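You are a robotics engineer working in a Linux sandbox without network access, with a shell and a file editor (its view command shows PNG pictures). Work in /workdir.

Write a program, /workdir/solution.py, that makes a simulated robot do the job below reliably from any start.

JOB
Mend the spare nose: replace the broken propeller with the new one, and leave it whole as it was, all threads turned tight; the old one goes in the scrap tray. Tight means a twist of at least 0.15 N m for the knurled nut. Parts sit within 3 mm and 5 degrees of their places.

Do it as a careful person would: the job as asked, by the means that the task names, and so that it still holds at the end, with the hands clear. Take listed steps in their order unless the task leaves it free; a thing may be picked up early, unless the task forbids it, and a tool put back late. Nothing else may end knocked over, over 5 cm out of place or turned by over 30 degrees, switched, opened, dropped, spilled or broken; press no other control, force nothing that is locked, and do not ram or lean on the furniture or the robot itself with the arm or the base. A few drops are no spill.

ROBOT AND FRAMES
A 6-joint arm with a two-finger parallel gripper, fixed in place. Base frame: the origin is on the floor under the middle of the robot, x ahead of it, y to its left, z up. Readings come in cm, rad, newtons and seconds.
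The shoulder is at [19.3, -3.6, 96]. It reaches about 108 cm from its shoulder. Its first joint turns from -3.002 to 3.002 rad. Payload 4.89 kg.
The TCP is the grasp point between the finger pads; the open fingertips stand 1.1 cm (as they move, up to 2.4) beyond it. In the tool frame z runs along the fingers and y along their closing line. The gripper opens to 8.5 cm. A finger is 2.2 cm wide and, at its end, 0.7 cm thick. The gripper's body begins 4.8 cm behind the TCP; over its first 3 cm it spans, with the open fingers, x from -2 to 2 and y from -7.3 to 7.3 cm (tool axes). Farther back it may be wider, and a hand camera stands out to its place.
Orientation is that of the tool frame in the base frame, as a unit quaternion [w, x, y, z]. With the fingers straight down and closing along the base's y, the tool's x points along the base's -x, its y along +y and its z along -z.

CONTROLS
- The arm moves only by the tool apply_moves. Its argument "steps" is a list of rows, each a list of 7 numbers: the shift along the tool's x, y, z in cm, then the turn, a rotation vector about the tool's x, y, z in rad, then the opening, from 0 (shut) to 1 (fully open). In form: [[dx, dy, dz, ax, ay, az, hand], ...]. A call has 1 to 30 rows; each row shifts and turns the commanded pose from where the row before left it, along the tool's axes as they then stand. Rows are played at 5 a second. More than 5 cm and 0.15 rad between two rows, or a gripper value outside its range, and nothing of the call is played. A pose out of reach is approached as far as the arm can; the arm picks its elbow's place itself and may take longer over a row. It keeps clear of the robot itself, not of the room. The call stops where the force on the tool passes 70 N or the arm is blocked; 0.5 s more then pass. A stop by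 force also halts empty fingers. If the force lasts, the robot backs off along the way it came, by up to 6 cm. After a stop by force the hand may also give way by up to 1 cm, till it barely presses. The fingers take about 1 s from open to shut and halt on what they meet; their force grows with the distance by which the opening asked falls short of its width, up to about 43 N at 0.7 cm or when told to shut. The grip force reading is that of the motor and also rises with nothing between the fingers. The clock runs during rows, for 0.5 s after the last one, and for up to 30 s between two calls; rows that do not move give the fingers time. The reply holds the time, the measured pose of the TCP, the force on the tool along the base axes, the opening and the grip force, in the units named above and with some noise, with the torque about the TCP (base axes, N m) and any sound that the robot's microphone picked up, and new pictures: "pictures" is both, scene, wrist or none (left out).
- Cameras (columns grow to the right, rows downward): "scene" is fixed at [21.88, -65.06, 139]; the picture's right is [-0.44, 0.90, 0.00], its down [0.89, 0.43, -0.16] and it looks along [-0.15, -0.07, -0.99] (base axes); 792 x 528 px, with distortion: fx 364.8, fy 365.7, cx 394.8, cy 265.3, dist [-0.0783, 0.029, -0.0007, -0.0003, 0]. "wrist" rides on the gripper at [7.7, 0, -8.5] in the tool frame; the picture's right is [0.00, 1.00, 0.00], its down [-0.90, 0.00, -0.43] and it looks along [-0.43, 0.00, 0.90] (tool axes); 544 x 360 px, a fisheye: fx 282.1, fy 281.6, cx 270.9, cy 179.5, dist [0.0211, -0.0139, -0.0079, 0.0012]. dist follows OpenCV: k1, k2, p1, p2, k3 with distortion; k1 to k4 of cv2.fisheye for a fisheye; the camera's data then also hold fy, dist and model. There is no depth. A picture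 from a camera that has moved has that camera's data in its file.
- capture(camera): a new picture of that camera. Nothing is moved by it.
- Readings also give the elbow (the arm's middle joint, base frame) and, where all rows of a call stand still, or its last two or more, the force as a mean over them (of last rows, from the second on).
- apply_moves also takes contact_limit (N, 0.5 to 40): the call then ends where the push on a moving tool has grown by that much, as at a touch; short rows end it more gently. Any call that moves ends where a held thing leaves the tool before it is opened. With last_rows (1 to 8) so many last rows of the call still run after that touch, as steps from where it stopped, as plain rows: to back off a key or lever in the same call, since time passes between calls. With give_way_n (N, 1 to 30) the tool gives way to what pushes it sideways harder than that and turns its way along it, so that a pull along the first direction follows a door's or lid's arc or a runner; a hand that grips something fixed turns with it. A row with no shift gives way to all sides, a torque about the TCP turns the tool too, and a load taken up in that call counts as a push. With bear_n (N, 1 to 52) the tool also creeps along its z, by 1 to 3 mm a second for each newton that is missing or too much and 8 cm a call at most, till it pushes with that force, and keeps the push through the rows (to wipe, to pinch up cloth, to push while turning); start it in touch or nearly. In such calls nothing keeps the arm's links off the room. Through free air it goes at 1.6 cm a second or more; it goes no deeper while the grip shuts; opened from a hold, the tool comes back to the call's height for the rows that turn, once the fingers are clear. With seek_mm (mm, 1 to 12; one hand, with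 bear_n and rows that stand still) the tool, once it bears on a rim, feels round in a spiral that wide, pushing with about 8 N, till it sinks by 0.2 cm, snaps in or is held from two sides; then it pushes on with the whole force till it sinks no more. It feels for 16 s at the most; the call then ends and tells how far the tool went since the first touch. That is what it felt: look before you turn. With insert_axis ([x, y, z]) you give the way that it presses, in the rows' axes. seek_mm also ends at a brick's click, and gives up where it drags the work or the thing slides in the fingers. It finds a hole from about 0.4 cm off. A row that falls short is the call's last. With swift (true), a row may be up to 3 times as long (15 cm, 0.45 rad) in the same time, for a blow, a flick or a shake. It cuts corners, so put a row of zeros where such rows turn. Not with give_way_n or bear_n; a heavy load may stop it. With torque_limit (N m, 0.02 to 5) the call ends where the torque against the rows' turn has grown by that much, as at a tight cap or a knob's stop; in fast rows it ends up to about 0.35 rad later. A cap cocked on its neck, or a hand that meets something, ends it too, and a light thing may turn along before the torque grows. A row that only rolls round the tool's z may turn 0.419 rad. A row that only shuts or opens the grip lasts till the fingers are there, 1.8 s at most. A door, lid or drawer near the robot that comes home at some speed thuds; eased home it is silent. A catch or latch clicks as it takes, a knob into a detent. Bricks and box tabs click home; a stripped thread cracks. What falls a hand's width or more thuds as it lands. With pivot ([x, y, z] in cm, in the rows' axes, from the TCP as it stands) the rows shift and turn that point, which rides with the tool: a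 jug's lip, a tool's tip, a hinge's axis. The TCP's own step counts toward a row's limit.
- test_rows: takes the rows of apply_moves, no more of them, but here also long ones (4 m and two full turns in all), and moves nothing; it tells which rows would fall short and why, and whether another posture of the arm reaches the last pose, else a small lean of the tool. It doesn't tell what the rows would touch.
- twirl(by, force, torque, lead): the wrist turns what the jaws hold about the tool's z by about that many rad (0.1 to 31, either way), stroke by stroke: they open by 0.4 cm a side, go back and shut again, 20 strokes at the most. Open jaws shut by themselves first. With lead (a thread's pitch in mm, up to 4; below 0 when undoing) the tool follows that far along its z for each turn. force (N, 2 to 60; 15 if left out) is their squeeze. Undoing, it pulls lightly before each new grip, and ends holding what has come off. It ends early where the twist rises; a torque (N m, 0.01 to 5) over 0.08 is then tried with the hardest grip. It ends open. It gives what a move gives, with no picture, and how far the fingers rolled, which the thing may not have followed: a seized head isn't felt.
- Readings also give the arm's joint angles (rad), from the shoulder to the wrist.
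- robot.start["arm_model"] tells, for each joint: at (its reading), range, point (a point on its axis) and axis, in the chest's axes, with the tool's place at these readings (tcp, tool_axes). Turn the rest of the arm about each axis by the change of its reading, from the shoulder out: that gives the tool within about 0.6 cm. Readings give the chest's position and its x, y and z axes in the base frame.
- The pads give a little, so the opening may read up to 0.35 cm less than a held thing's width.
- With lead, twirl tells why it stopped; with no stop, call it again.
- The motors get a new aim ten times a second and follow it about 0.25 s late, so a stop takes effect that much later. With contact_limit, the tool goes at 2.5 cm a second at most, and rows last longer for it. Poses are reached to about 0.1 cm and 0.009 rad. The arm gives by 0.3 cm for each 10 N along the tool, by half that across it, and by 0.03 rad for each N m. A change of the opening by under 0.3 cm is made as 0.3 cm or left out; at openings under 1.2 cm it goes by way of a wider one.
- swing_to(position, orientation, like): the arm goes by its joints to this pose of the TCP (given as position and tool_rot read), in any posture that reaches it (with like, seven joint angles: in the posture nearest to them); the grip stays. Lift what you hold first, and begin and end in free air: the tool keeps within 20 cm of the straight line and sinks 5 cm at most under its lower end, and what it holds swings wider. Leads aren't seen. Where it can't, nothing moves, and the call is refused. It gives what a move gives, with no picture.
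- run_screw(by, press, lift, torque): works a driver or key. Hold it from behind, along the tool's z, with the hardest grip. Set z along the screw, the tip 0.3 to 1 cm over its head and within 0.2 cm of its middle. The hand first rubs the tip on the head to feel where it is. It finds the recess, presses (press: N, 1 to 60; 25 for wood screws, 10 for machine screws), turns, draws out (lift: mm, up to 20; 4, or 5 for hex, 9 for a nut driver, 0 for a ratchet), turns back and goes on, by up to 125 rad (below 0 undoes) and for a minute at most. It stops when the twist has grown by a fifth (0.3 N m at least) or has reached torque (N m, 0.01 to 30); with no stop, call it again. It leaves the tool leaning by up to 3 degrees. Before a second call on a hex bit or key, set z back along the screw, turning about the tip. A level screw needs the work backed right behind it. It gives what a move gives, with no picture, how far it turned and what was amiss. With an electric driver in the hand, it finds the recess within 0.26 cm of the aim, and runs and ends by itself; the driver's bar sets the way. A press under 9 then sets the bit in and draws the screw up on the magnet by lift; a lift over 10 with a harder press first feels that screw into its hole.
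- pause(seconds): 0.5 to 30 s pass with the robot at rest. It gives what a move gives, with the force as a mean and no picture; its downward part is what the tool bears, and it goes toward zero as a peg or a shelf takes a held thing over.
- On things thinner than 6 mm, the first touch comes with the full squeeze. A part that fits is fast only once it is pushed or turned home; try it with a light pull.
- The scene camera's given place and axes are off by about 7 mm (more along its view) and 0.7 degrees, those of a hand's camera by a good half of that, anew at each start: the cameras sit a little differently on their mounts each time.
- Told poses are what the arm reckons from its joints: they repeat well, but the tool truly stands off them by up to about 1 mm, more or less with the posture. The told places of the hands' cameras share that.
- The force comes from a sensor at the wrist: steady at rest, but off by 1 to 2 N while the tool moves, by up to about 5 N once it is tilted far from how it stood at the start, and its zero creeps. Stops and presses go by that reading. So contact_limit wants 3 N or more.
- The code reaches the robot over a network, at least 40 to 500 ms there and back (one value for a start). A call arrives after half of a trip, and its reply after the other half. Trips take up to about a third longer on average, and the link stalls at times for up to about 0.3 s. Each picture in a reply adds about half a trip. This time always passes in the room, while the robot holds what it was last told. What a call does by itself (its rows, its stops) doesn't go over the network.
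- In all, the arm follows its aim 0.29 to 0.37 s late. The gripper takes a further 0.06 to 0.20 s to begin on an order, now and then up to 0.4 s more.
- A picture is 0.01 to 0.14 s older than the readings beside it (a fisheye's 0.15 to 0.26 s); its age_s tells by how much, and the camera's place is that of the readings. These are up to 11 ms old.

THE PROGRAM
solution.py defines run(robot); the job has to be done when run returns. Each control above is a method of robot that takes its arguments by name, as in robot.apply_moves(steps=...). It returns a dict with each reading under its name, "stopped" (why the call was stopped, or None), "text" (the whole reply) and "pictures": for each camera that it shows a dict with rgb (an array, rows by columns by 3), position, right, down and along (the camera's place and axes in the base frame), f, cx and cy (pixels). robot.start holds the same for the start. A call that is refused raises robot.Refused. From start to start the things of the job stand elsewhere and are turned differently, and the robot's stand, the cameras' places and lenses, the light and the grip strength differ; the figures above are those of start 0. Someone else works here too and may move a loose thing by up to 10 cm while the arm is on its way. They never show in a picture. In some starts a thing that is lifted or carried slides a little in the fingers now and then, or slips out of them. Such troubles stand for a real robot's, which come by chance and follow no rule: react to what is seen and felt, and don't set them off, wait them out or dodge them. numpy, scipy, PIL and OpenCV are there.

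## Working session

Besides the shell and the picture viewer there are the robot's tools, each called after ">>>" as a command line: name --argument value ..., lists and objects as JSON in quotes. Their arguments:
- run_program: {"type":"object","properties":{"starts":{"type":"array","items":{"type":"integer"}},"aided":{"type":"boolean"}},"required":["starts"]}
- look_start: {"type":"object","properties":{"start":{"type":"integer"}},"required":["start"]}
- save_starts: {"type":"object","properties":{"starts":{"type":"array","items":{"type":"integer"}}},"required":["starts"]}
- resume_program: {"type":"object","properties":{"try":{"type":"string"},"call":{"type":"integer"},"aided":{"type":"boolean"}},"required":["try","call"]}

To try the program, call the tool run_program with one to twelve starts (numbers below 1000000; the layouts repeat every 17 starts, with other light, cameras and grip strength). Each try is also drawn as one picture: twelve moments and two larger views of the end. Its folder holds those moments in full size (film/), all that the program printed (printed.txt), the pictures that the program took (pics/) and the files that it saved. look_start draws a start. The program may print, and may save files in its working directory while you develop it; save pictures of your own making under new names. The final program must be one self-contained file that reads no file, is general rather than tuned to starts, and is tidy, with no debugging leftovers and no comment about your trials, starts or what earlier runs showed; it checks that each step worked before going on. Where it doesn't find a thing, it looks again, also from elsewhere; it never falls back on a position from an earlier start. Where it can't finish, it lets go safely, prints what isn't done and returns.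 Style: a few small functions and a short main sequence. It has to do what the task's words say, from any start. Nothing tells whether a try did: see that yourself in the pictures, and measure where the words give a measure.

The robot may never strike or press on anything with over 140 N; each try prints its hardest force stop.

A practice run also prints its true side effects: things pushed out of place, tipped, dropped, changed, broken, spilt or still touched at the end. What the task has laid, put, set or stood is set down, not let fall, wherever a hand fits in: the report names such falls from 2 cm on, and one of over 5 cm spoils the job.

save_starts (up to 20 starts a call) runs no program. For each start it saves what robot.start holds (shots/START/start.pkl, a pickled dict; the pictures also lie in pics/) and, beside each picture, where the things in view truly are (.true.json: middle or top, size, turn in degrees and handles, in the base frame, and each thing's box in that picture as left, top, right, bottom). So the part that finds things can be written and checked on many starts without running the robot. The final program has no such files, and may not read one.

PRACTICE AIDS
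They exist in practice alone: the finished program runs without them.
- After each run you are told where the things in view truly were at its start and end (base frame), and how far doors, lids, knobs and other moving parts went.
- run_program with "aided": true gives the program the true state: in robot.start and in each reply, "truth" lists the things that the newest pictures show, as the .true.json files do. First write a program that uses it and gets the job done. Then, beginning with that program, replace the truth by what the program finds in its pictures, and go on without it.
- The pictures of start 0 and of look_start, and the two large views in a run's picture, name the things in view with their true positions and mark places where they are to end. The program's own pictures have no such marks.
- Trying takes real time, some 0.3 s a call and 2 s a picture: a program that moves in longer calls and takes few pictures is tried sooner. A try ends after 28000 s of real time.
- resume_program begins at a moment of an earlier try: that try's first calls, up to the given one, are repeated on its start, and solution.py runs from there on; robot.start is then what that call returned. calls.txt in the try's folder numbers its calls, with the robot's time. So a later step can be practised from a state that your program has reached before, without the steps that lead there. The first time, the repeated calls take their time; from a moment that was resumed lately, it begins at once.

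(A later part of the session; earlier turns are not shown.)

View /tmp/z.png

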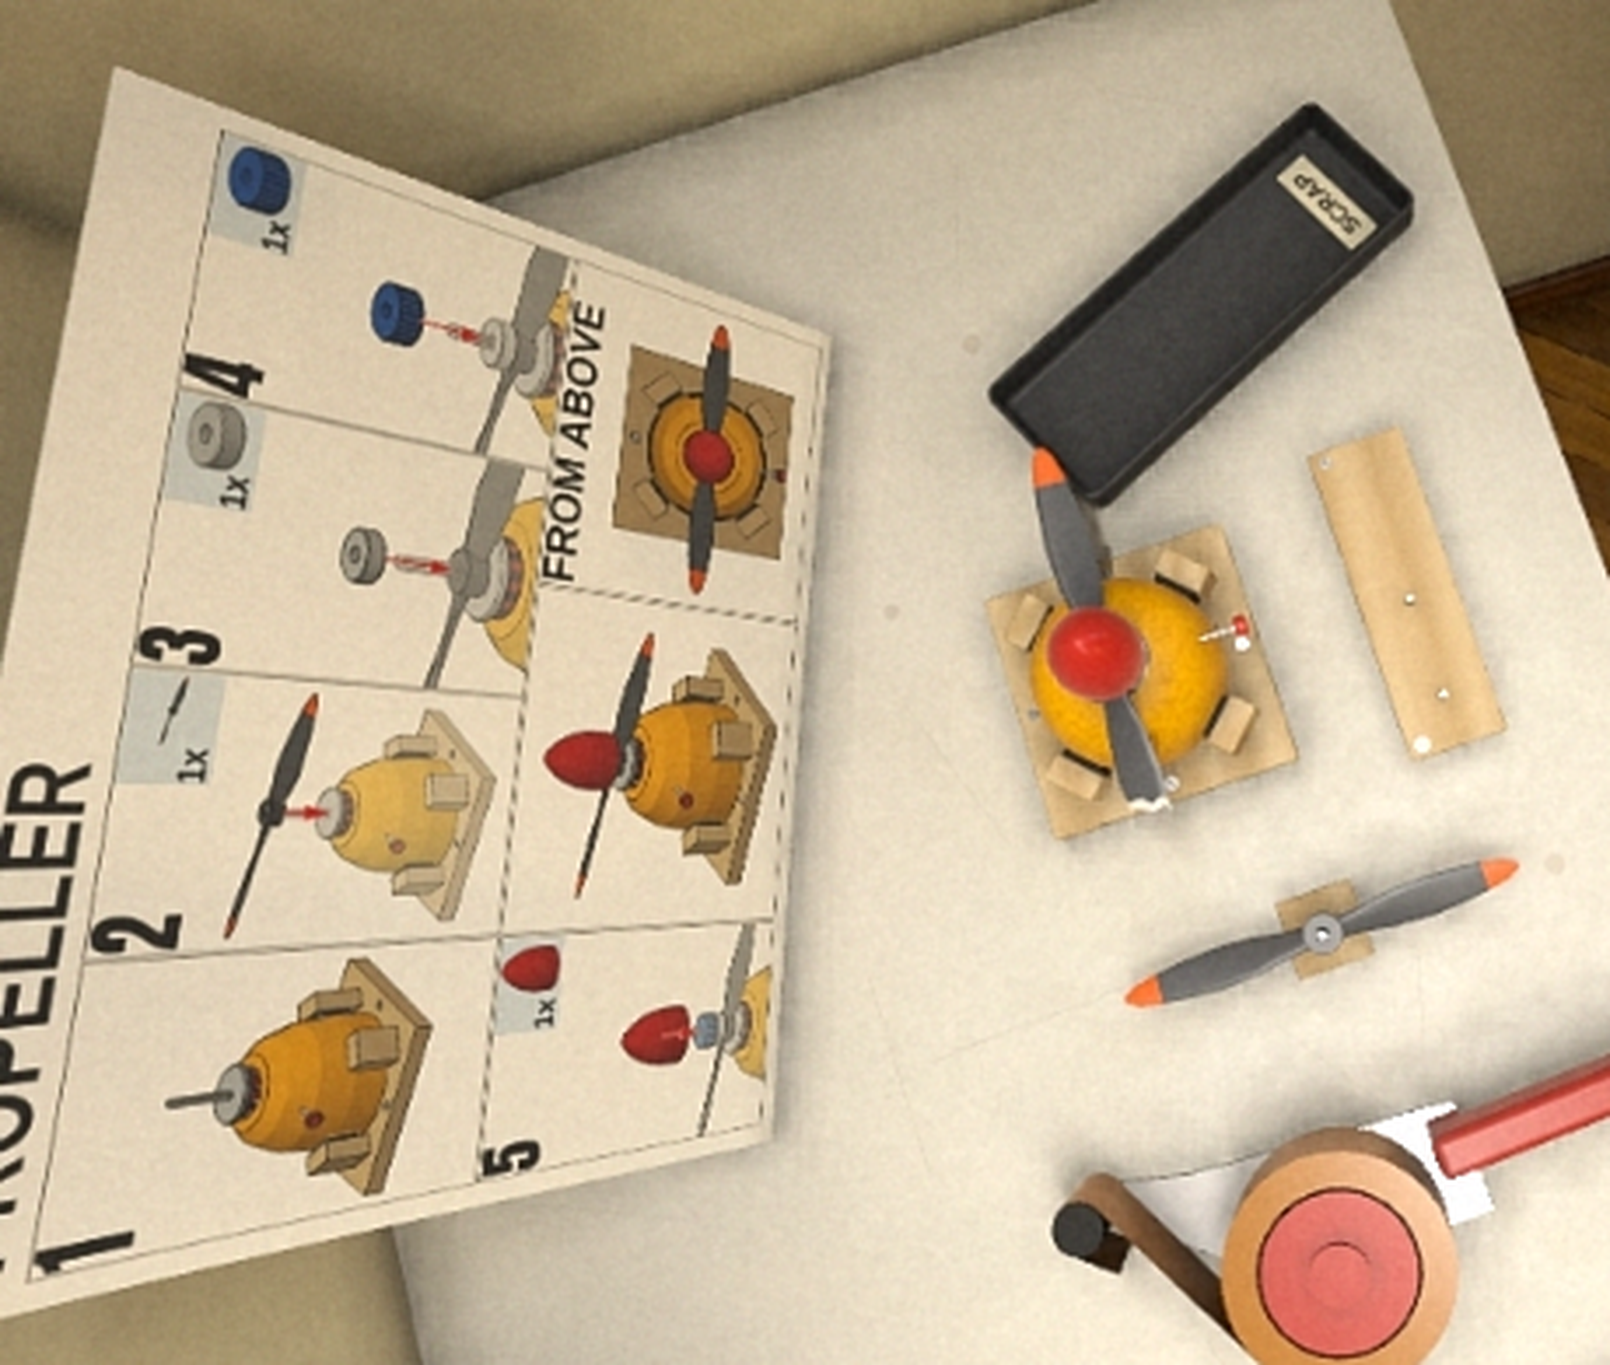

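View /tmp/m0.png

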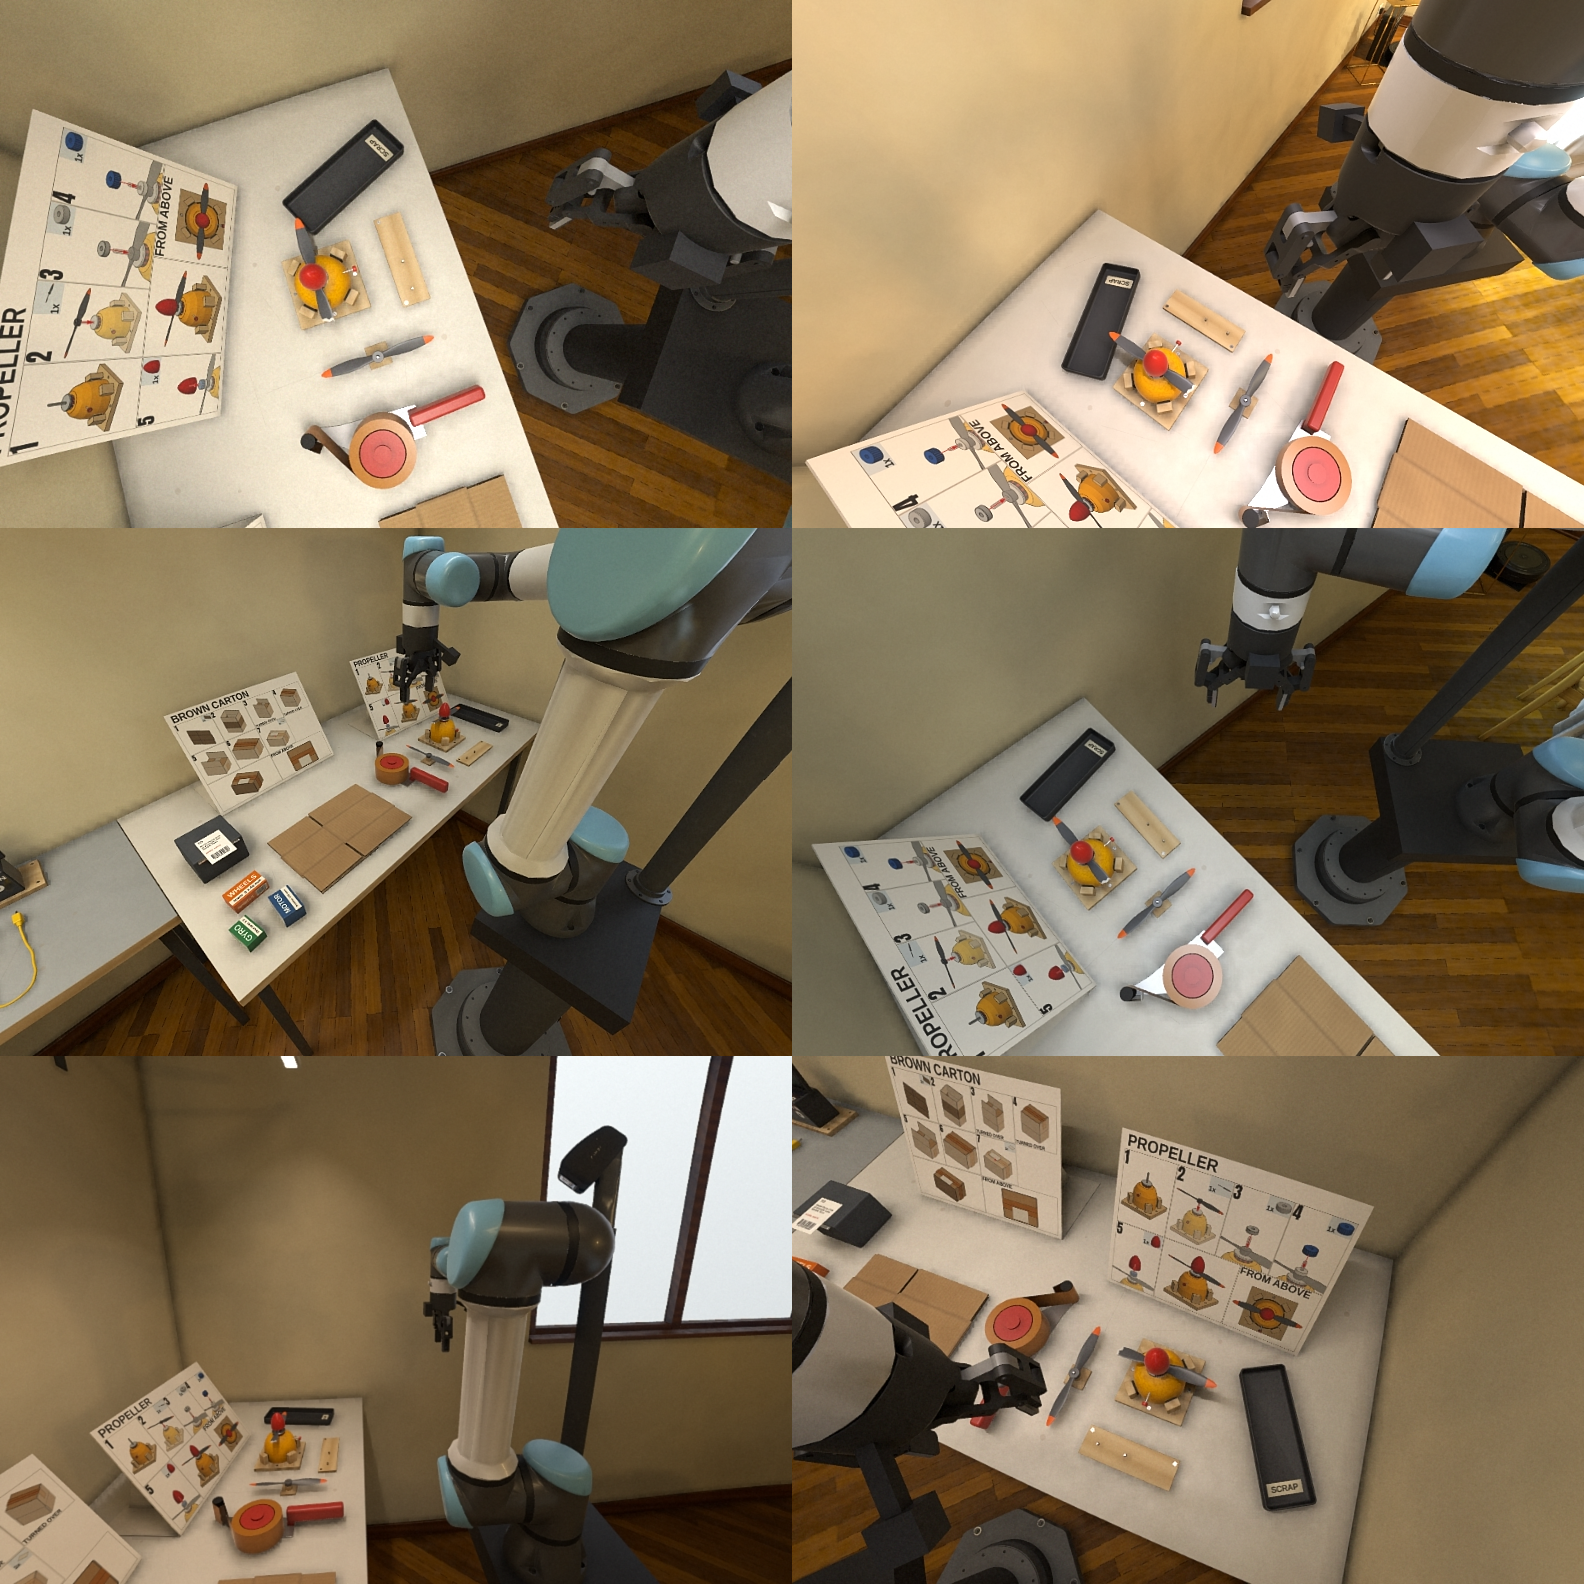

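View /tmp/m1.png

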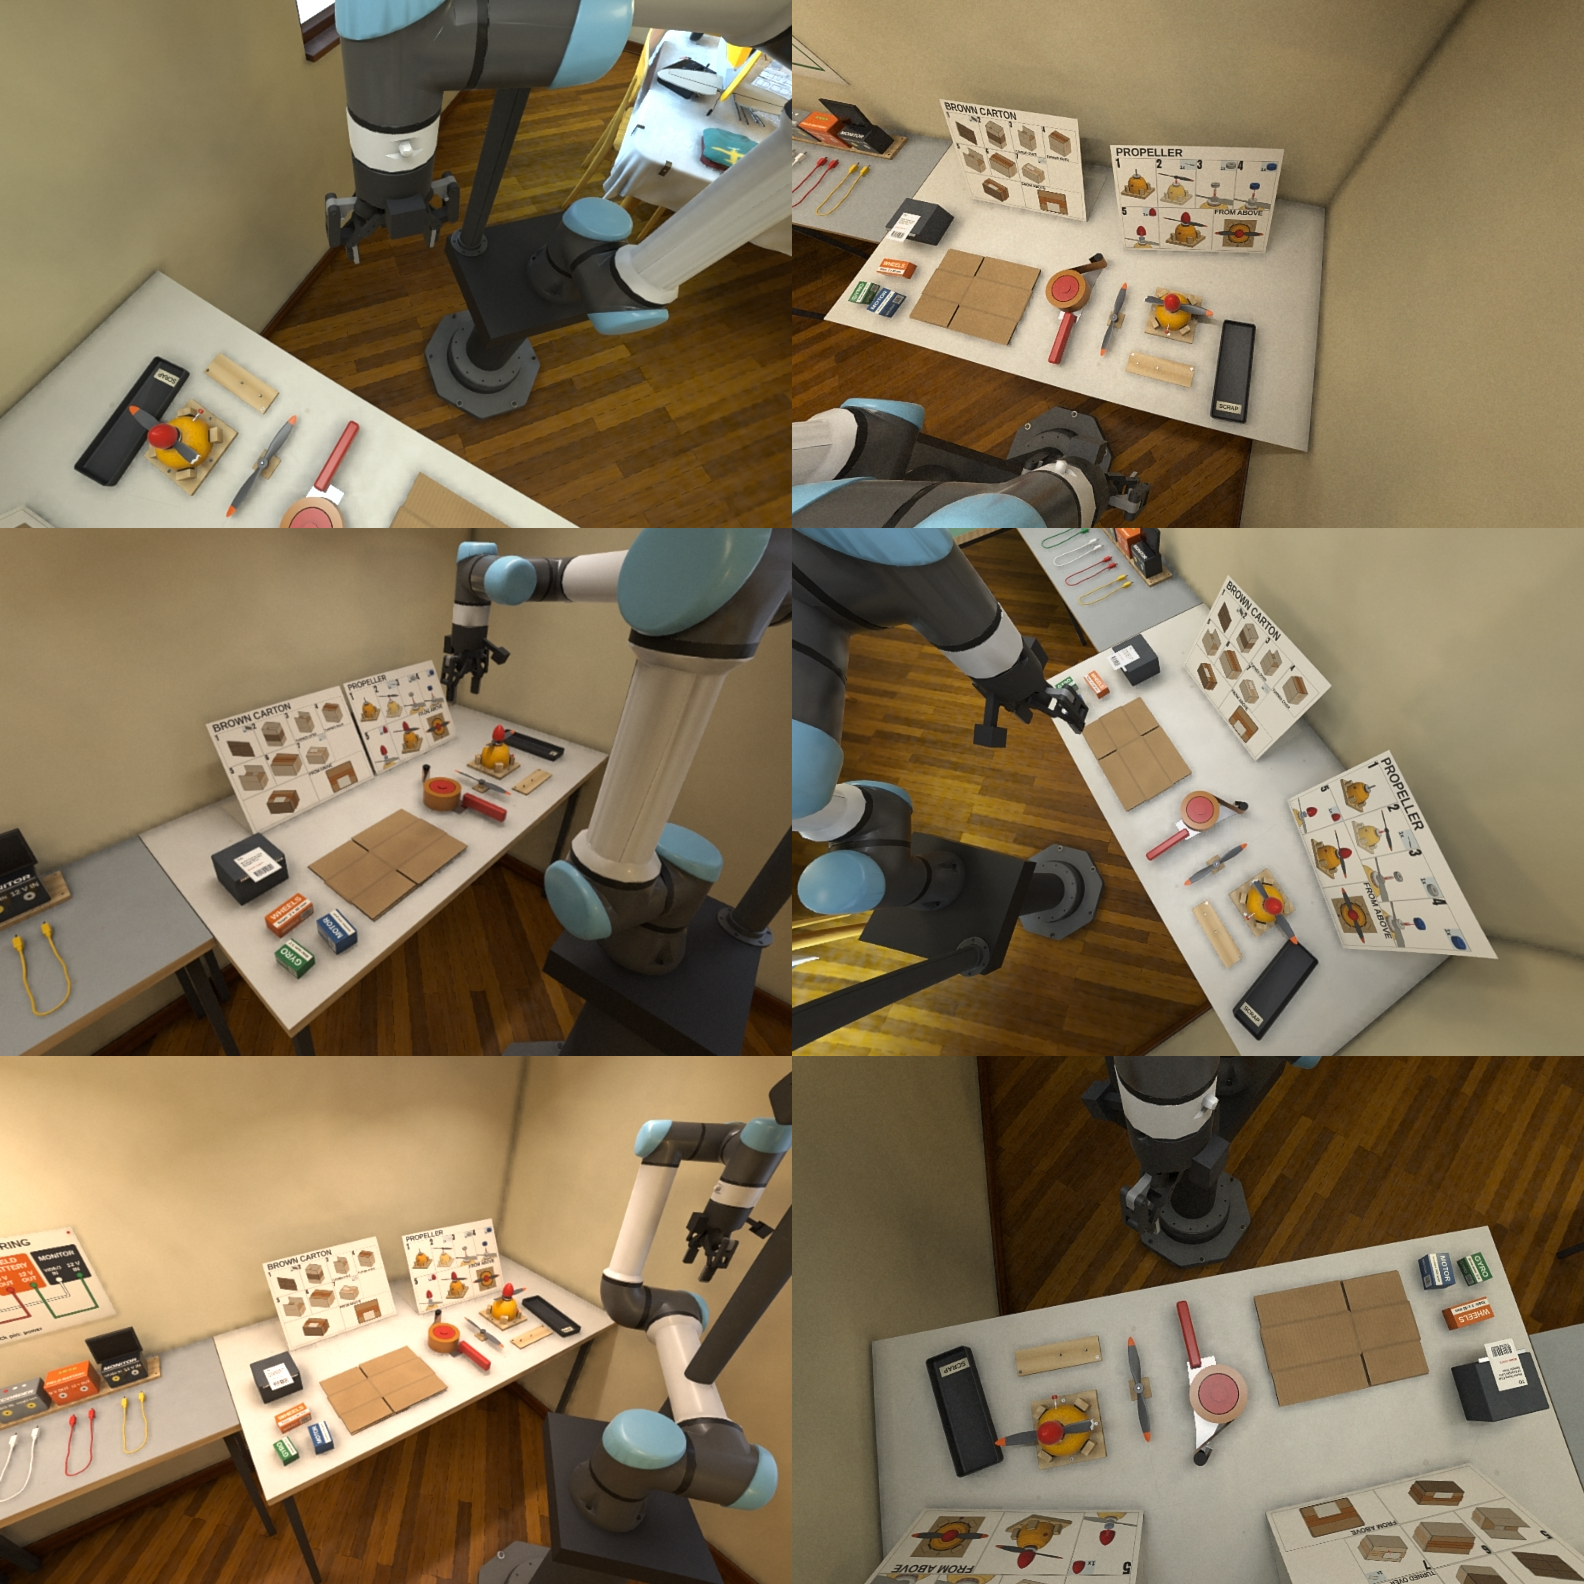

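View /tmp/m2.png

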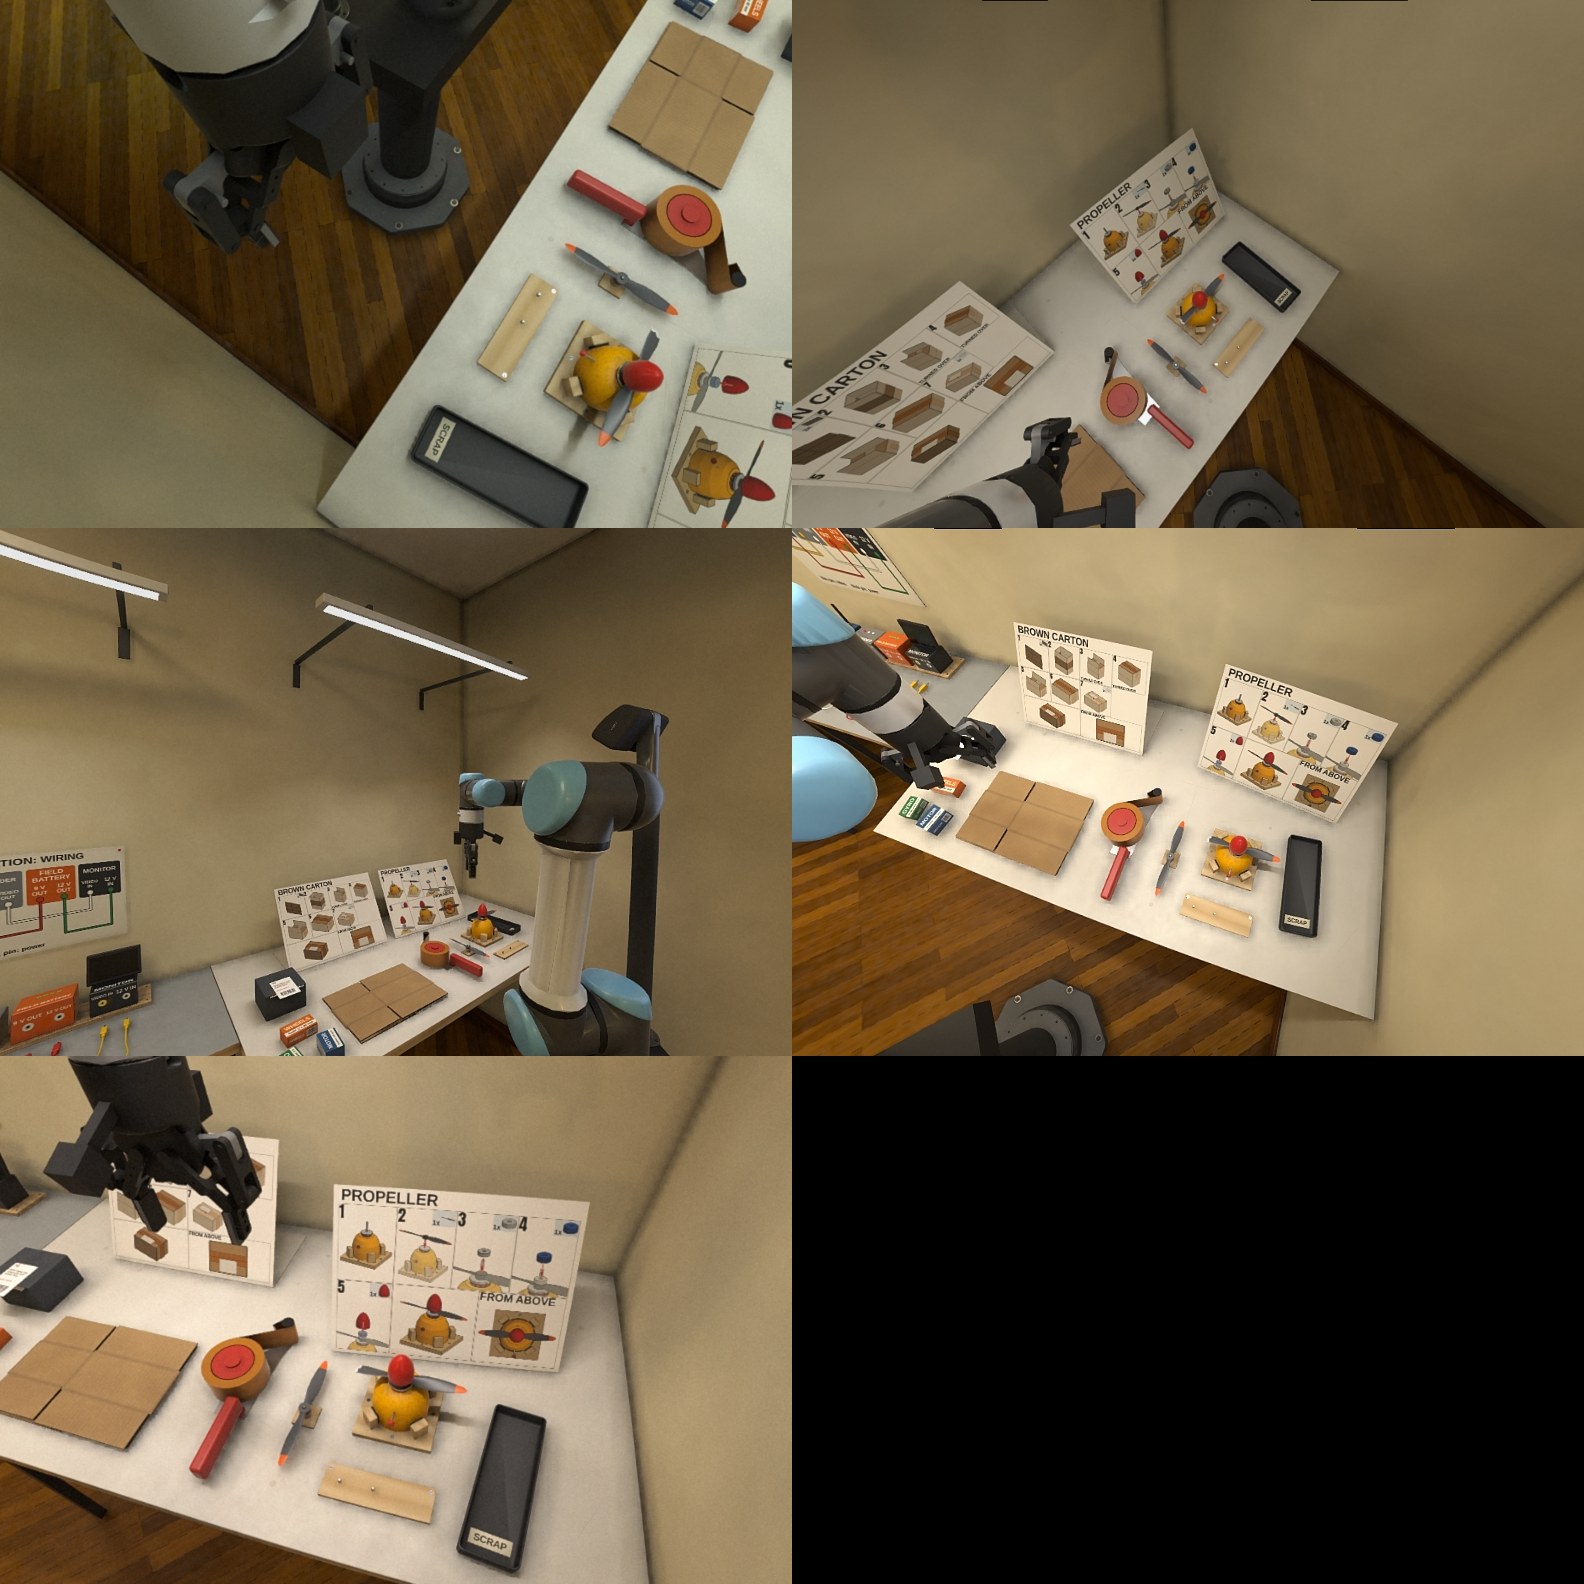

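```bash
mkdir -p /workdir/dev; cd /workdir; cat > dev/base.py <<'EOF'
import numpy as np, cv2, pickle
from scipy.spatial.transform import Rotation as Rot

def rot_of(r):
    w,x,y,z=r['tool_rot']; return Rot.from_quat([x,y,z,w]).as_matrix()
def down(yaw,tilt=0.0):
    """fingers down, camera looking towards heading yaw"""
    return Rot.from_euler('z',yaw).as_matrix()@Rot.from_euler('y',-tilt).as_matrix()@np.diag([-1.,1,-1])
class Arm:
    def __init__(s,robot):
        s.r=robot; s.last=robot.start; s.hand=min(1,s.last['finger_gap']/8.5); s.n=0
    @property
    def p(s): return np.array(s.last['position'],float)
    @property
    def R(s): return rot_of(s.last)
    def call(s,name,**k):
        s.last=getattr(s.r,name)(**k); s.show(name); return s.last
    def show(s,name):
        l=s.last
        print(name,'t',l.get('clock'),'p',l.get('position'),'F',l.get('wrist_force'),'T',l.get('torque'),'gap',l.get('finger_gap'),l.get('gripper_force'),'stop',l.get('stopped'))
    def go(s,p,R=None,hand=None,step=4.0,still=0,**k):
        if hand is not None: s.hand=hand
        p0,R0=s.p,s.R
        R=R0 if R is None else R
        p=np.array(p,float)
        rv=Rot.from_matrix(R0.T@R).as_rotvec()
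        n=max(1,int(np.ceil(max(np.linalg.norm(p-p0)/step,np.linalg.norm(rv)/0.14))))
        rows=[]
        for i in range(n):
            Ri=R0@Rot.from_rotvec(rv*i/n).as_matrix()
            rows.append([*map(float,Ri.T@(p-p0)/n),*map(float,rv/n),s.hand])
        rows+=[[0,0,0,0,0,0,s.hand]]*still
        for i in range(0,len(rows),30):
            s.call('apply_moves',steps=rows[i:i+30],**k)
            if s.last['stopped']: break
        return s.last
    def snap(s,name,cam='wrist'):
        r=s.r.capture(camera=cam)
        pic=r['pictures'][cam]
        pickle.dump(dict(pic=pic,p=s.p,R=s.R,truth=r.get('truth'),gap=s.last['finger_gap']),open(name+'.pkl','wb'))
        return pic
def truth(r,name):
    for t in r['truth']:
        if t['name']==name: return t
EOF
cat > dev/e1.py <<'EOF'
def run(robot):
    a=Arm(robot)
    print(robot.start['truth'])
    N=np.array([20.4,-78.4,0]); yaw=np.radians(-45)
    u=np.array([np.cos(yaw),np.sin(yaw),0]); v=np.array([-u[1],u[0],0]); Z=np.array([0,0,1.])
    a.go(N-8*u+106*Z,down(yaw),still=1); print(a.last['text']); a.snap('a0')
    a.go(N+94*Z,down(yaw),still=1); print(a.last['text']); a.snap('a1')
    a.go(N-6*u+93*Z,down(yaw,0.5),still=1); a.snap('a2')
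    a.go(N-8*u+87*Z,down(yaw,0.8),still=1); a.snap('a3'); print(a.last['text'])
    a.go(N-5*u+100*Z,down(yaw,0.8),still=1); a.snap('a4')
    a.go(N-15*u+96*Z,down(yaw),still=1)
    a.go(N-15*u+83*Z,down(yaw),still=1); a.snap('a5')
    a.go(N-15*u+96*Z,down(yaw),still=1)
    a.go(N-5*u+15*v+96*Z,down(yaw),still=1)
    a.go(N-5*u+15*v+84*Z,down(yaw),still=1); a.snap('a6')
    a.go(N-5*u+15*v+96*Z,down(yaw),still=1)
EOF
cat dev/base.py dev/e1.py > solution.py
```

```text
(no output)
```

>>> run_program --starts '[0]' --aided true

```text
start 0: the program ran to its end; ended at 24 s after 18 calls; force stops 0; side effects: none; picture: runs/002_start0/film.png
truly, at the start (base frame, cm): new propeller middle [27.5, -64.3, 76.5], turned -45.0 degrees; spinner cone middle [20.4, -78.4, 86.8], turned -135.0 degrees; broken propeller middle [19.5, -79.4, 83.9], turned -135.0 degrees; scrap tray top [1.0, -84.6, 74.4], turned -109.0 degrees
truly, at the end (base frame, cm): new propeller middle [27.5, -64.3, 76.5], turned -45.0 degrees; spinner cone middle [20.4, -78.4, 86.8], turned -135.0 degrees; broken propeller middle [19.5, -79.4, 83.9], turned -135.0 degrees; scrap tray top [1.0, -84.6, 74.4], turned -109.0 degrees; red tape gun middle [37.2, -55.0, 76.9], turned -43.0 degrees; brown carton right wall middle [48.7, -39.5, 74.4], turned to 2.0 degrees (shut 90.0, open 0.0); brown carton right top flap middle [54.0, -44.8, 74.4], turned to -0.0 degrees (shut 90.0, open 0.0); scrap tray middle [1.0, -84.6, 75.3], turned -109.0 degrees; propeller leaflet middle [34.4, -102.2, 87.3], turned -154.0 degrees; brown carton right bottom flap middle [43.4, -34.2, 74.4], turned to -0.0 degrees (shut 90.0, open 0.0); brown carton back wall middle [50.7, -37.6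, 75.0], turned to 178.0 degrees (shut 90.0, open 0.0); brown carton back top flap middle [56.3, -43.2, 75.0], turned to 0.0 degrees (shut 90.0, open 0.0); brown carton back bottom flap middle [45.1, -32.0, 75.0], turned to 0.0 degrees (shut 90.0, open 0.0)
truly, parts that move: brown carton right wall turns from 90 (shut) to 0 (open) degrees: 2 at the start, 2 to 2 on the way, 2 at the end; brown carton right top flap turns from 90 (shut) to 0 (open) degrees: -0 at the start, -0 to -0 on the way, -0 at the end; brown carton right bottom flap turns from 90 (shut) to 0 (open) degrees: -0 at the start, -0 to -0 on the way, -0 at the end; brown carton back wall turns from 90 (shut) to 0 (open) degrees: 178 at the start, 178 to 178 on the way, 178 at the end; brown carton back top flap turns from 90 (shut) to 0 (open) degrees: 0 at the start, 0 to 0 on the way, 0 at the end; brown carton back bottom flap turns from 90 (shut) to 0 (open) degrees: 0 at the start, 0 to 0 on the way, 0 at the end
.4], 'size': [7.6, 23.0], 'yaw': -109.0}]
apply_moves t 2.5 p [14.82, -72.74, 106.04] F [-0.3, -0.1, 0.0] T [0.01, -0.03, 0.01] gap 8.53 0.1 stop None
clock: 2.5
position: [14.82, -72.74, 106.04]
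tool_rot: [0.0, 0.383, 0.924, -0.001]
wrist_force: [-0.3, -0.1, 0.0]
torque: [0.01, -0.03, 0.01]
finger_gap: 8.53
gripper_force: 0.1
joint angles: [-1.634, 0.567, 0.0, 1.044, 1.613, 1.571, -0.848]
elbow: [5.3, -22.91, 131.8]
joints allow a turn about the tool's z of: [3.84, -2.094]
chest position: [0.01, 0.01, 95.98]
chest axes: [[1.0, 0.0, 0.0], [0.0, 1.0, 0.0], [0.0, 0.0, 1.0]]
apply_moves t 4.7 p [20.35, -78.39, 94.0] F [0.0, -0.1, -0.2] T [0.0, 0.01, 0.0] gap 8.53 0.0 stop None
clock: 4.7
position: [20.35, -78.39, 94.0]
tool_rot: [0.0, 0.382, 0.924, -0.001]
wrist_force: [0.0, -0.1, -0.2]
torque: [0.0, 0.01, 0.0]
finger_gap: 8.53
gripper_force: 0.0
joint angles: [-1.559, 0.787, 0.0, 0.984, 1.773, 1.571, -0.775]
elbow: [7.1, -30.1, 126.0]
joints allow a turn about the tool's z of: [3.84, -2.269]
chest position: [0.01, 0.01, 95.98]
chest axes: [[1.0, 0.0, 0.0], [0.0, 1.0, 0.0], [0.0, 0.0, 1.0]]
apply_moves t 6.9 p [16.13, -74.14, 93.02] F [-0.1, -0.2, 2.0] T [0.14, 0.08, 0.01] gap 8.53 0.1 stop None
apply_moves t 8.9 p [14.77, -72.77, 87.0] F [0.0, 0.2, 2.0] T [0.16, 0.12, 0.01] gap 8.53 0.0 stop None
clock: 8.9
position: [14.77, -72.77, 87.0]
tool_rot: [0.361, 0.354, 0.85, -0.149]
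wrist_force: [0.0, 0.2, 2.0]
torque: [0.16, 0.12, 0.01]
finger_gap: 8.53
gripper_force: 0.0
joint angles: [-1.852, 0.646, 0.0, 1.819, 2.929, 0.89, -0.897]
elbow: [-0.4, -24.79, 129.9]
joints allow a turn about the tool's z of: [3.84, -2.094]
chest position: [0.0, -0.0, 95.98]
chest axes: [[1.0, 0.0, 0.0001], [0.0, 1.0, 0.0001], [-0.0001, -0.0001, 1.0]]
apply_moves t 11.2 p [16.88, -74.82, 100.01] F [0.2, 0.3, 1.8] T [0.11, 0.15, -0.03] gap 8.53 0.0 stop None
apply_moves t 14.0 p [9.81, -67.75, 96.02] F [0.2, 0.1, 0.5] T [0.0, 0.01, -0.01] gap 8.53 0.0 stop None
apply_moves t 15.9 p [9.76, -67.77, 82.96] F [0.2, 0.2, 0.4] T [-0.03, 0.04, 0.0] gap 8.53 0.0 stop None
apply_moves t 18.2 p [9.78, -67.83, 96.0] F [0.4, 0.3, -0.3] T [-0.03, 0.06, 0.01] gap 8.53 0.0 stop None
apply_moves t 20.3 p [27.58, -64.28, 96.04] F [-0.1, 0.0, -0.2] T [-0.01, -0.01, 0.0] gap 8.53 0.0 stop None
apply_moves t 22.2 p [27.51, -64.31, 84.02] F [0.0, 0.6, 0.8] T [-0.08, 0.01, 0.0] gap 8.53 0.0 stop None
apply_moves t 24.2 p [27.39, -64.28, 95.94] F [0.1, 0.2, 0.2] T [-0.01, 0.03, -0.01] gap 8.53 0.0 stop None
```

```bash
cd /workdir; ls runs/002_start0 runs/002_start0/pics; cat runs/002_start0/calls.txt | head -5; cat > dev/mont.py <<'EOF'
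import sys,pickle,numpy as np,cv2
from PIL import Image
def load(f):
    if f.endswith('.pkl'): return pickle.load(open(f,'rb'))['pic']['rgb']
    return np.array(Image.open(f).convert('RGB'))
def mont(ims,cols,out,s=1):
    ims=[cv2.resize(i,None,fx=s,fy=s,interpolation=cv2.INTER_CUBIC) for i in ims]
    h=max(i.shape[0] for i in ims); w=max(i.shape[1] for i in ims)
    rows=(len(ims)+cols-1)//cols
    M=np.zeros((rows*h,cols*w,3),np.uint8)
    for k,i in enumerate(ims):
        if i.ndim==2: i=np.dstack([i]*3)
        M[k//cols*h:k//cols*h+i.shape[0],k%cols*w:k%cols*w+i.shape[1]]=i
    Image.fromarray(M).save(out)
if __name__=='__main__':
    cols=int(sys.argv[1]); s=float(sys.argv[2]); fs=sys.argv[3:]; crop=None
    if ',' in fs[0]: crop=list(map(int,fs[0].split(','))); fs=fs[1:]
    ims=[load(f) for f in fs]
    if crop: ims=[i[crop[1]:crop[3],crop[0]:crop[2]] for i in ims]
    mont(ims,cols,'/tmp/v.png',s)
EOF
python3 dev/mont.py 2 1.5 runs/002_start0/a{1,2,3,4,5,6}.pkl
```

```text
runs/002_start0:
a0.pkl
a1.pkl
a2.pkl
a3.pkl
a4.pkl
a5.pkl
a6.pkl
calls.txt
film
film.png
pics
printed.txt
solution.py

runs/002_start0/pics:
000_scene.json
000_scene.png
000_wrist.json
000_wrist.png
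002_wrist.json
002_wrist.png
004_wrist.json
004_wrist.png
007_wrist.json
007_wrist.png
009_wrist.json
009_wrist.png
011_wrist.json
011_wrist.png
015_wrist.json
015_wrist.png
020_wrist.json
020_wrist.png
1 2.5 s apply_moves
2 2.7 s capture
3 4.7 s apply_moves
4 4.9 s capture
5 6.9 s apply_moves
```

View /tmp/v.png

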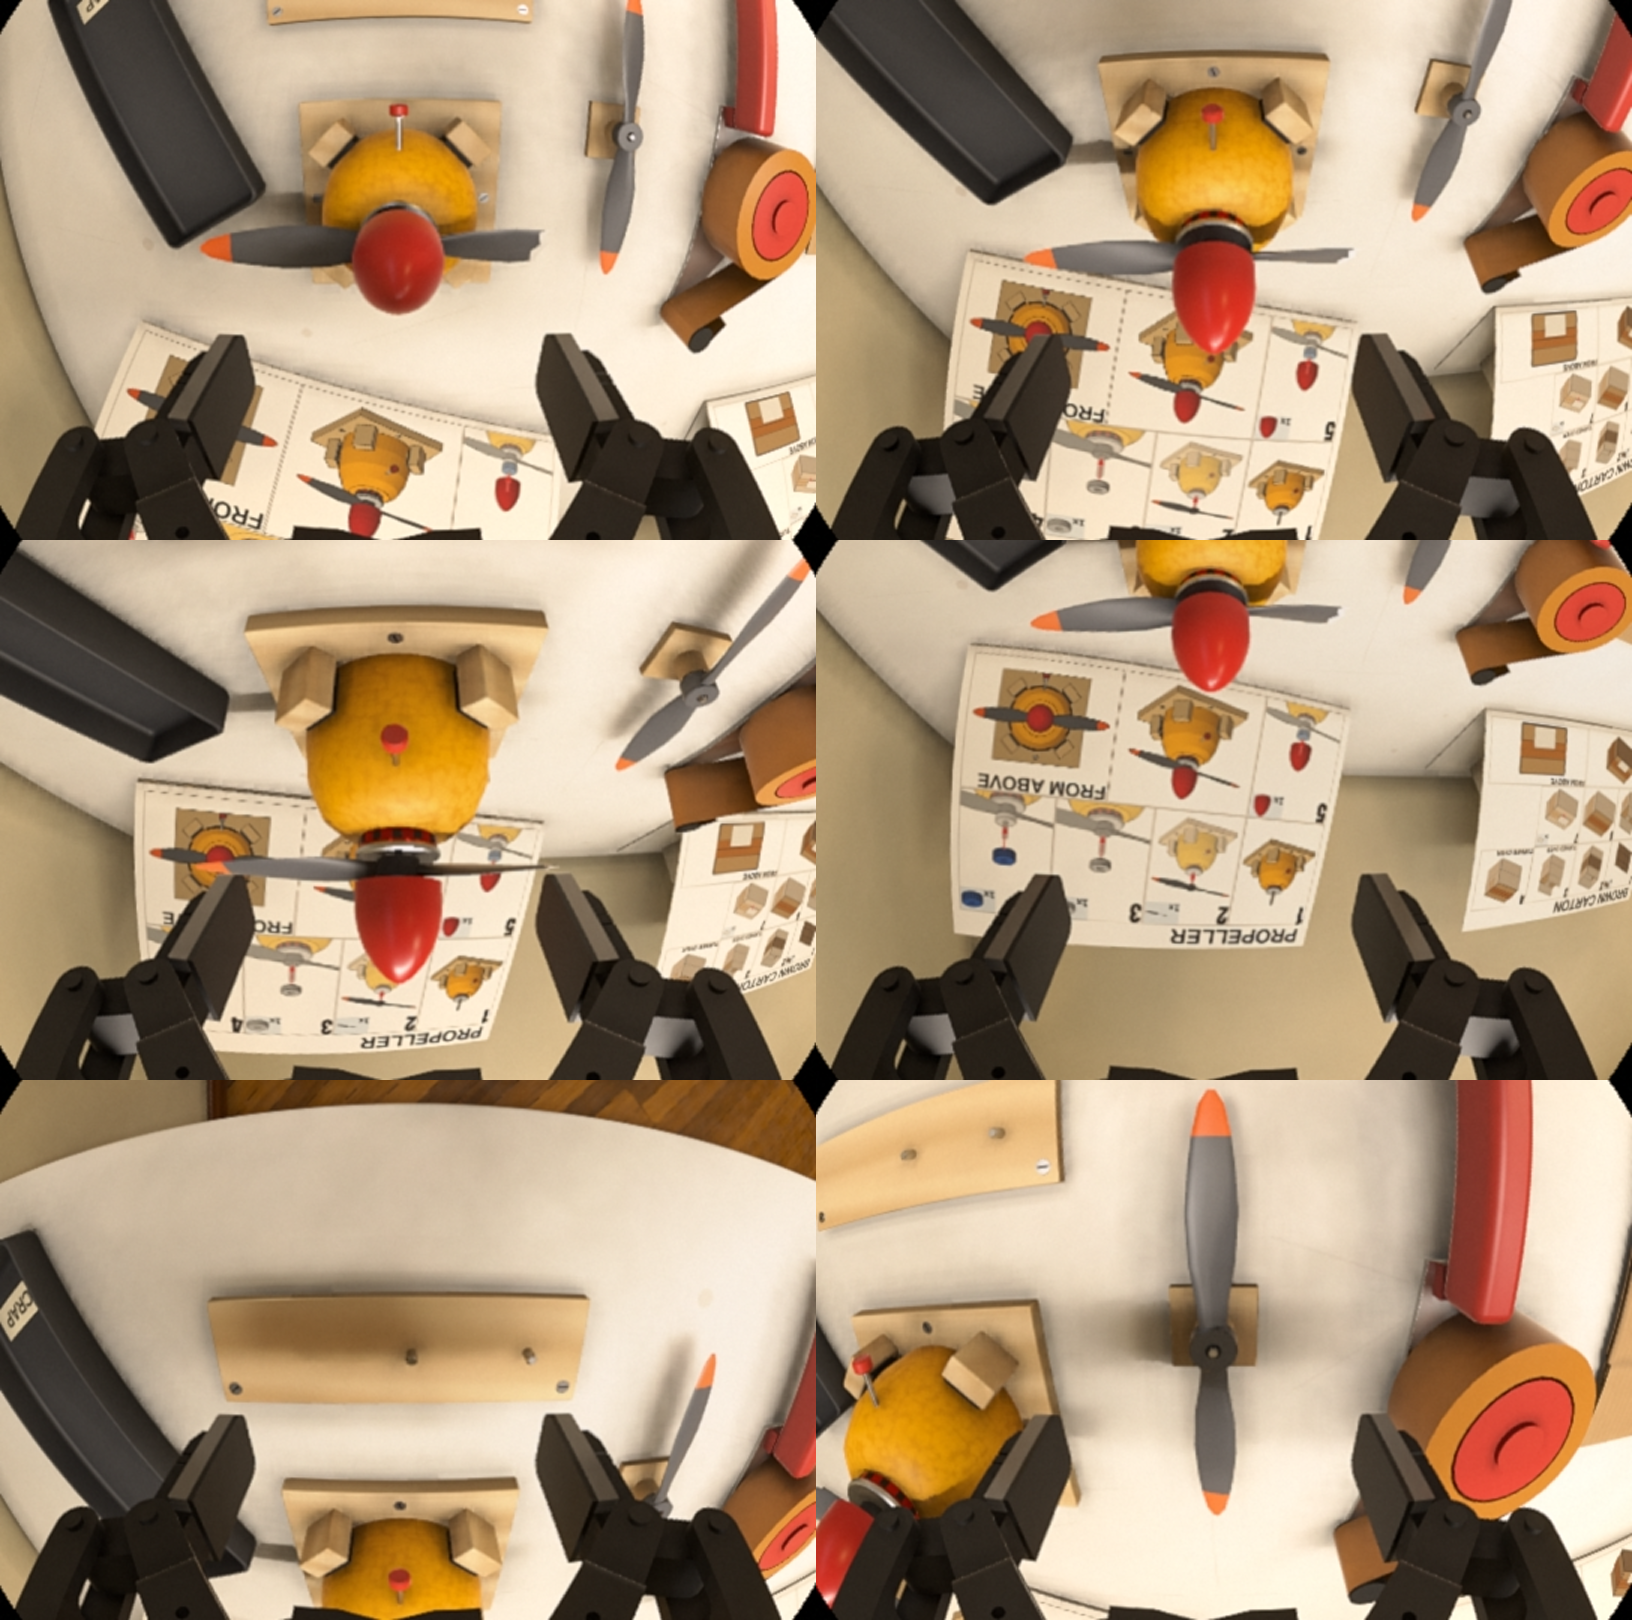

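```bash
cd /workdir; cat > dev/e2.py <<'EOF'
def run(robot):
    a=Arm(robot)
    N=np.array([20.435,-78.418,0]); yaw=np.radians(-45)
    u=np.array([np.cos(yaw),np.sin(yaw),0]); v=np.array([-u[1],u[0],0]); Z=np.array([0,0,1.])
    a.go(N+100*Z,down(yaw),still=1)
    a.go(N+92*Z,down(yaw),hand=0.62,still=2); a.snap('b0')
    a.go(N+87.3*Z,down(yaw),step=1,still=2,contact_limit=6); a.snap('b1')
    a.go(a.p,hand=0.42,still=4); a.snap('b2')
    for i in range(4):
        a.call('twirl',by=-6.28,force=20,lead=-1.0,torque=0.5); print(a.last['text'])
        a.snap('c%d'%i)
        if a.last['finger_gap']<4.1: break
EOF
cat dev/base.py dev/e2.py > solution.py
```

```text
(no output)
```

>>> run_program --starts '[0]' --aided true

```text
start 0: the program ran to its end; ended at 71 s after 15 calls; force stops 0; side effects: none; picture: runs/003_start0/film.png
truly, at the start (base frame, cm): new propeller middle [27.5, -64.3, 76.5], turned -45.0 degrees; spinner cone middle [20.4, -78.4, 86.8], turned -135.0 degrees; broken propeller middle [19.5, -79.4, 83.9], turned -135.0 degrees; scrap tray top [1.0, -84.6, 74.4], turned -109.0 degrees
truly, at the end (base frame, cm): new propeller middle [27.5, -64.3, 76.5], turned -45.0 degrees; spinner cone middle [20.4, -78.4, 86.8], turned -116.0 degrees; broken propeller middle [19.5, -79.4, 83.9], turned -135.0 degrees; scrap tray top [1.0, -84.6, 74.4], turned -109.0 degrees; scrap tray middle [1.0, -84.6, 75.3], turned -109.0 degrees; propeller leaflet middle [34.4, -102.2, 87.3], turned -154.0 degrees; red tape gun middle [37.2, -55.0, 76.9], turned -43.0 degrees
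2, 0.03, 0.0] gap 5.96 0.0 stop the twist at the wrist rose to the torque asked for
clock: 25.7
position: [20.44, -78.42, 87.33]
tool_rot: [0.001, 0.336, 0.942, 0.001]
wrist_force: [0.1, 0.2, 0.5]
mean force: [-0.02, 0.22, 0.35]
torque: [-0.02, 0.03, 0.0]
finger_gap: 5.96
gripper_force: 0.0
joint angles: [-1.559, 0.838, 0.0, 1.068, 1.906, 1.569, -0.873]
elbow: [7.1, -31.6, 124.4]
chest position: [0.01, 0.01, 95.98]
chest axes: [[1.0, 0.0, 0.0], [0.0, 1.0, 0.0], [0.0, 0.0, 1.0]]
fingers rolled: -0.017
strokes: 2
stopped: the twist at the wrist rose to the torque asked for
twirl t 41.0 p [20.41, -78.41, 87.35] F [0.3, -0.2, 0.3] T [0.02, 0.05, -0.02] gap 5.88 0.0 stop the twist at the wrist rose to the torque asked for
clock: 41.0
position: [20.41, -78.41, 87.35]
tool_rot: [0.0, 0.165, 0.986, 0.0]
wrist_force: [0.3, -0.2, 0.3]
mean force: [0.36, -0.24, 0.18]
torque: [0.02, 0.05, -0.02]
finger_gap: 5.88
gripper_force: 0.0
joint angles: [-1.559, 0.838, 0.0, 1.066, 1.904, 1.571, -1.227]
elbow: [7.1, -31.6, 124.4]
chest position: [0.01, 0.01, 95.98]
chest axes: [[1.0, 0.0, 0.0], [0.0, 1.0, 0.0], [0.0, 0.0, 1.0]]
fingers rolled: -0.122
strokes: 2
stopped: the twist at the wrist rose to the torque asked for
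twirl t 55.6 p [20.42, -78.41, 87.37] F [0.0, 0.2, 0.5] T [-0.03, 0.02, -0.02] gap 5.75 0.1 stop the twist at the wrist rose to the torque asked for
clock: 55.6
position: [20.42, -78.41, 87.37]
tool_rot: [0.001, 0.124, 0.992, 0.0]
wrist_force: [0.0, 0.2, 0.5]
mean force: [0.19, 0.14, 0.38]
torque: [-0.03, 0.02, -0.02]
finger_gap: 5.75
gripper_force: 0.1
joint angles: [-1.559, 0.838, 0.0, 1.068, 1.904, 1.569, -1.311]
elbow: [7.12, -31.58, 124.48]
chest position: [0.01, 0.01, 95.98]
chest axes: [[1.0, 0.0, 0.0], [0.0, 1.0, 0.0], [0.0, 0.0, 1.0]]
fingers rolled: -0.017
strokes: 2
stopped: the twist at the wrist rose to the torque asked for
twirl t 70.3 p [20.42, -78.41, 87.4] F [0.1, 0.1, 0.4] T [-0.01, 0.03, 0.0] gap 5.75 0.1 stop the twist at the wrist rose to the torque asked for
clock: 70.3
position: [20.42, -78.41, 87.4]
tool_rot: [0.001, 0.085, 0.996, 0.0]
wrist_force: [0.1, 0.1, 0.4]
mean force: [0.04, 0.03, 0.43]
torque: [-0.01, 0.03, 0.0]
finger_gap: 5.75
gripper_force: 0.1
joint angles: [-1.559, 0.838, 0.0, 1.066, 1.902, 1.569, -1.388]
elbow: [7.12, -31.58, 124.48]
chest position: [0.01, 0.01, 95.98]
chest axes: [[1.0, 0.0, 0.0], [0.0, 1.0, 0.0], [0.0, 0.0, 1.0]]
fingers rolled: 0.0
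strokes: 2
stopped: the twist at the wrist rose to the torque asked for
```

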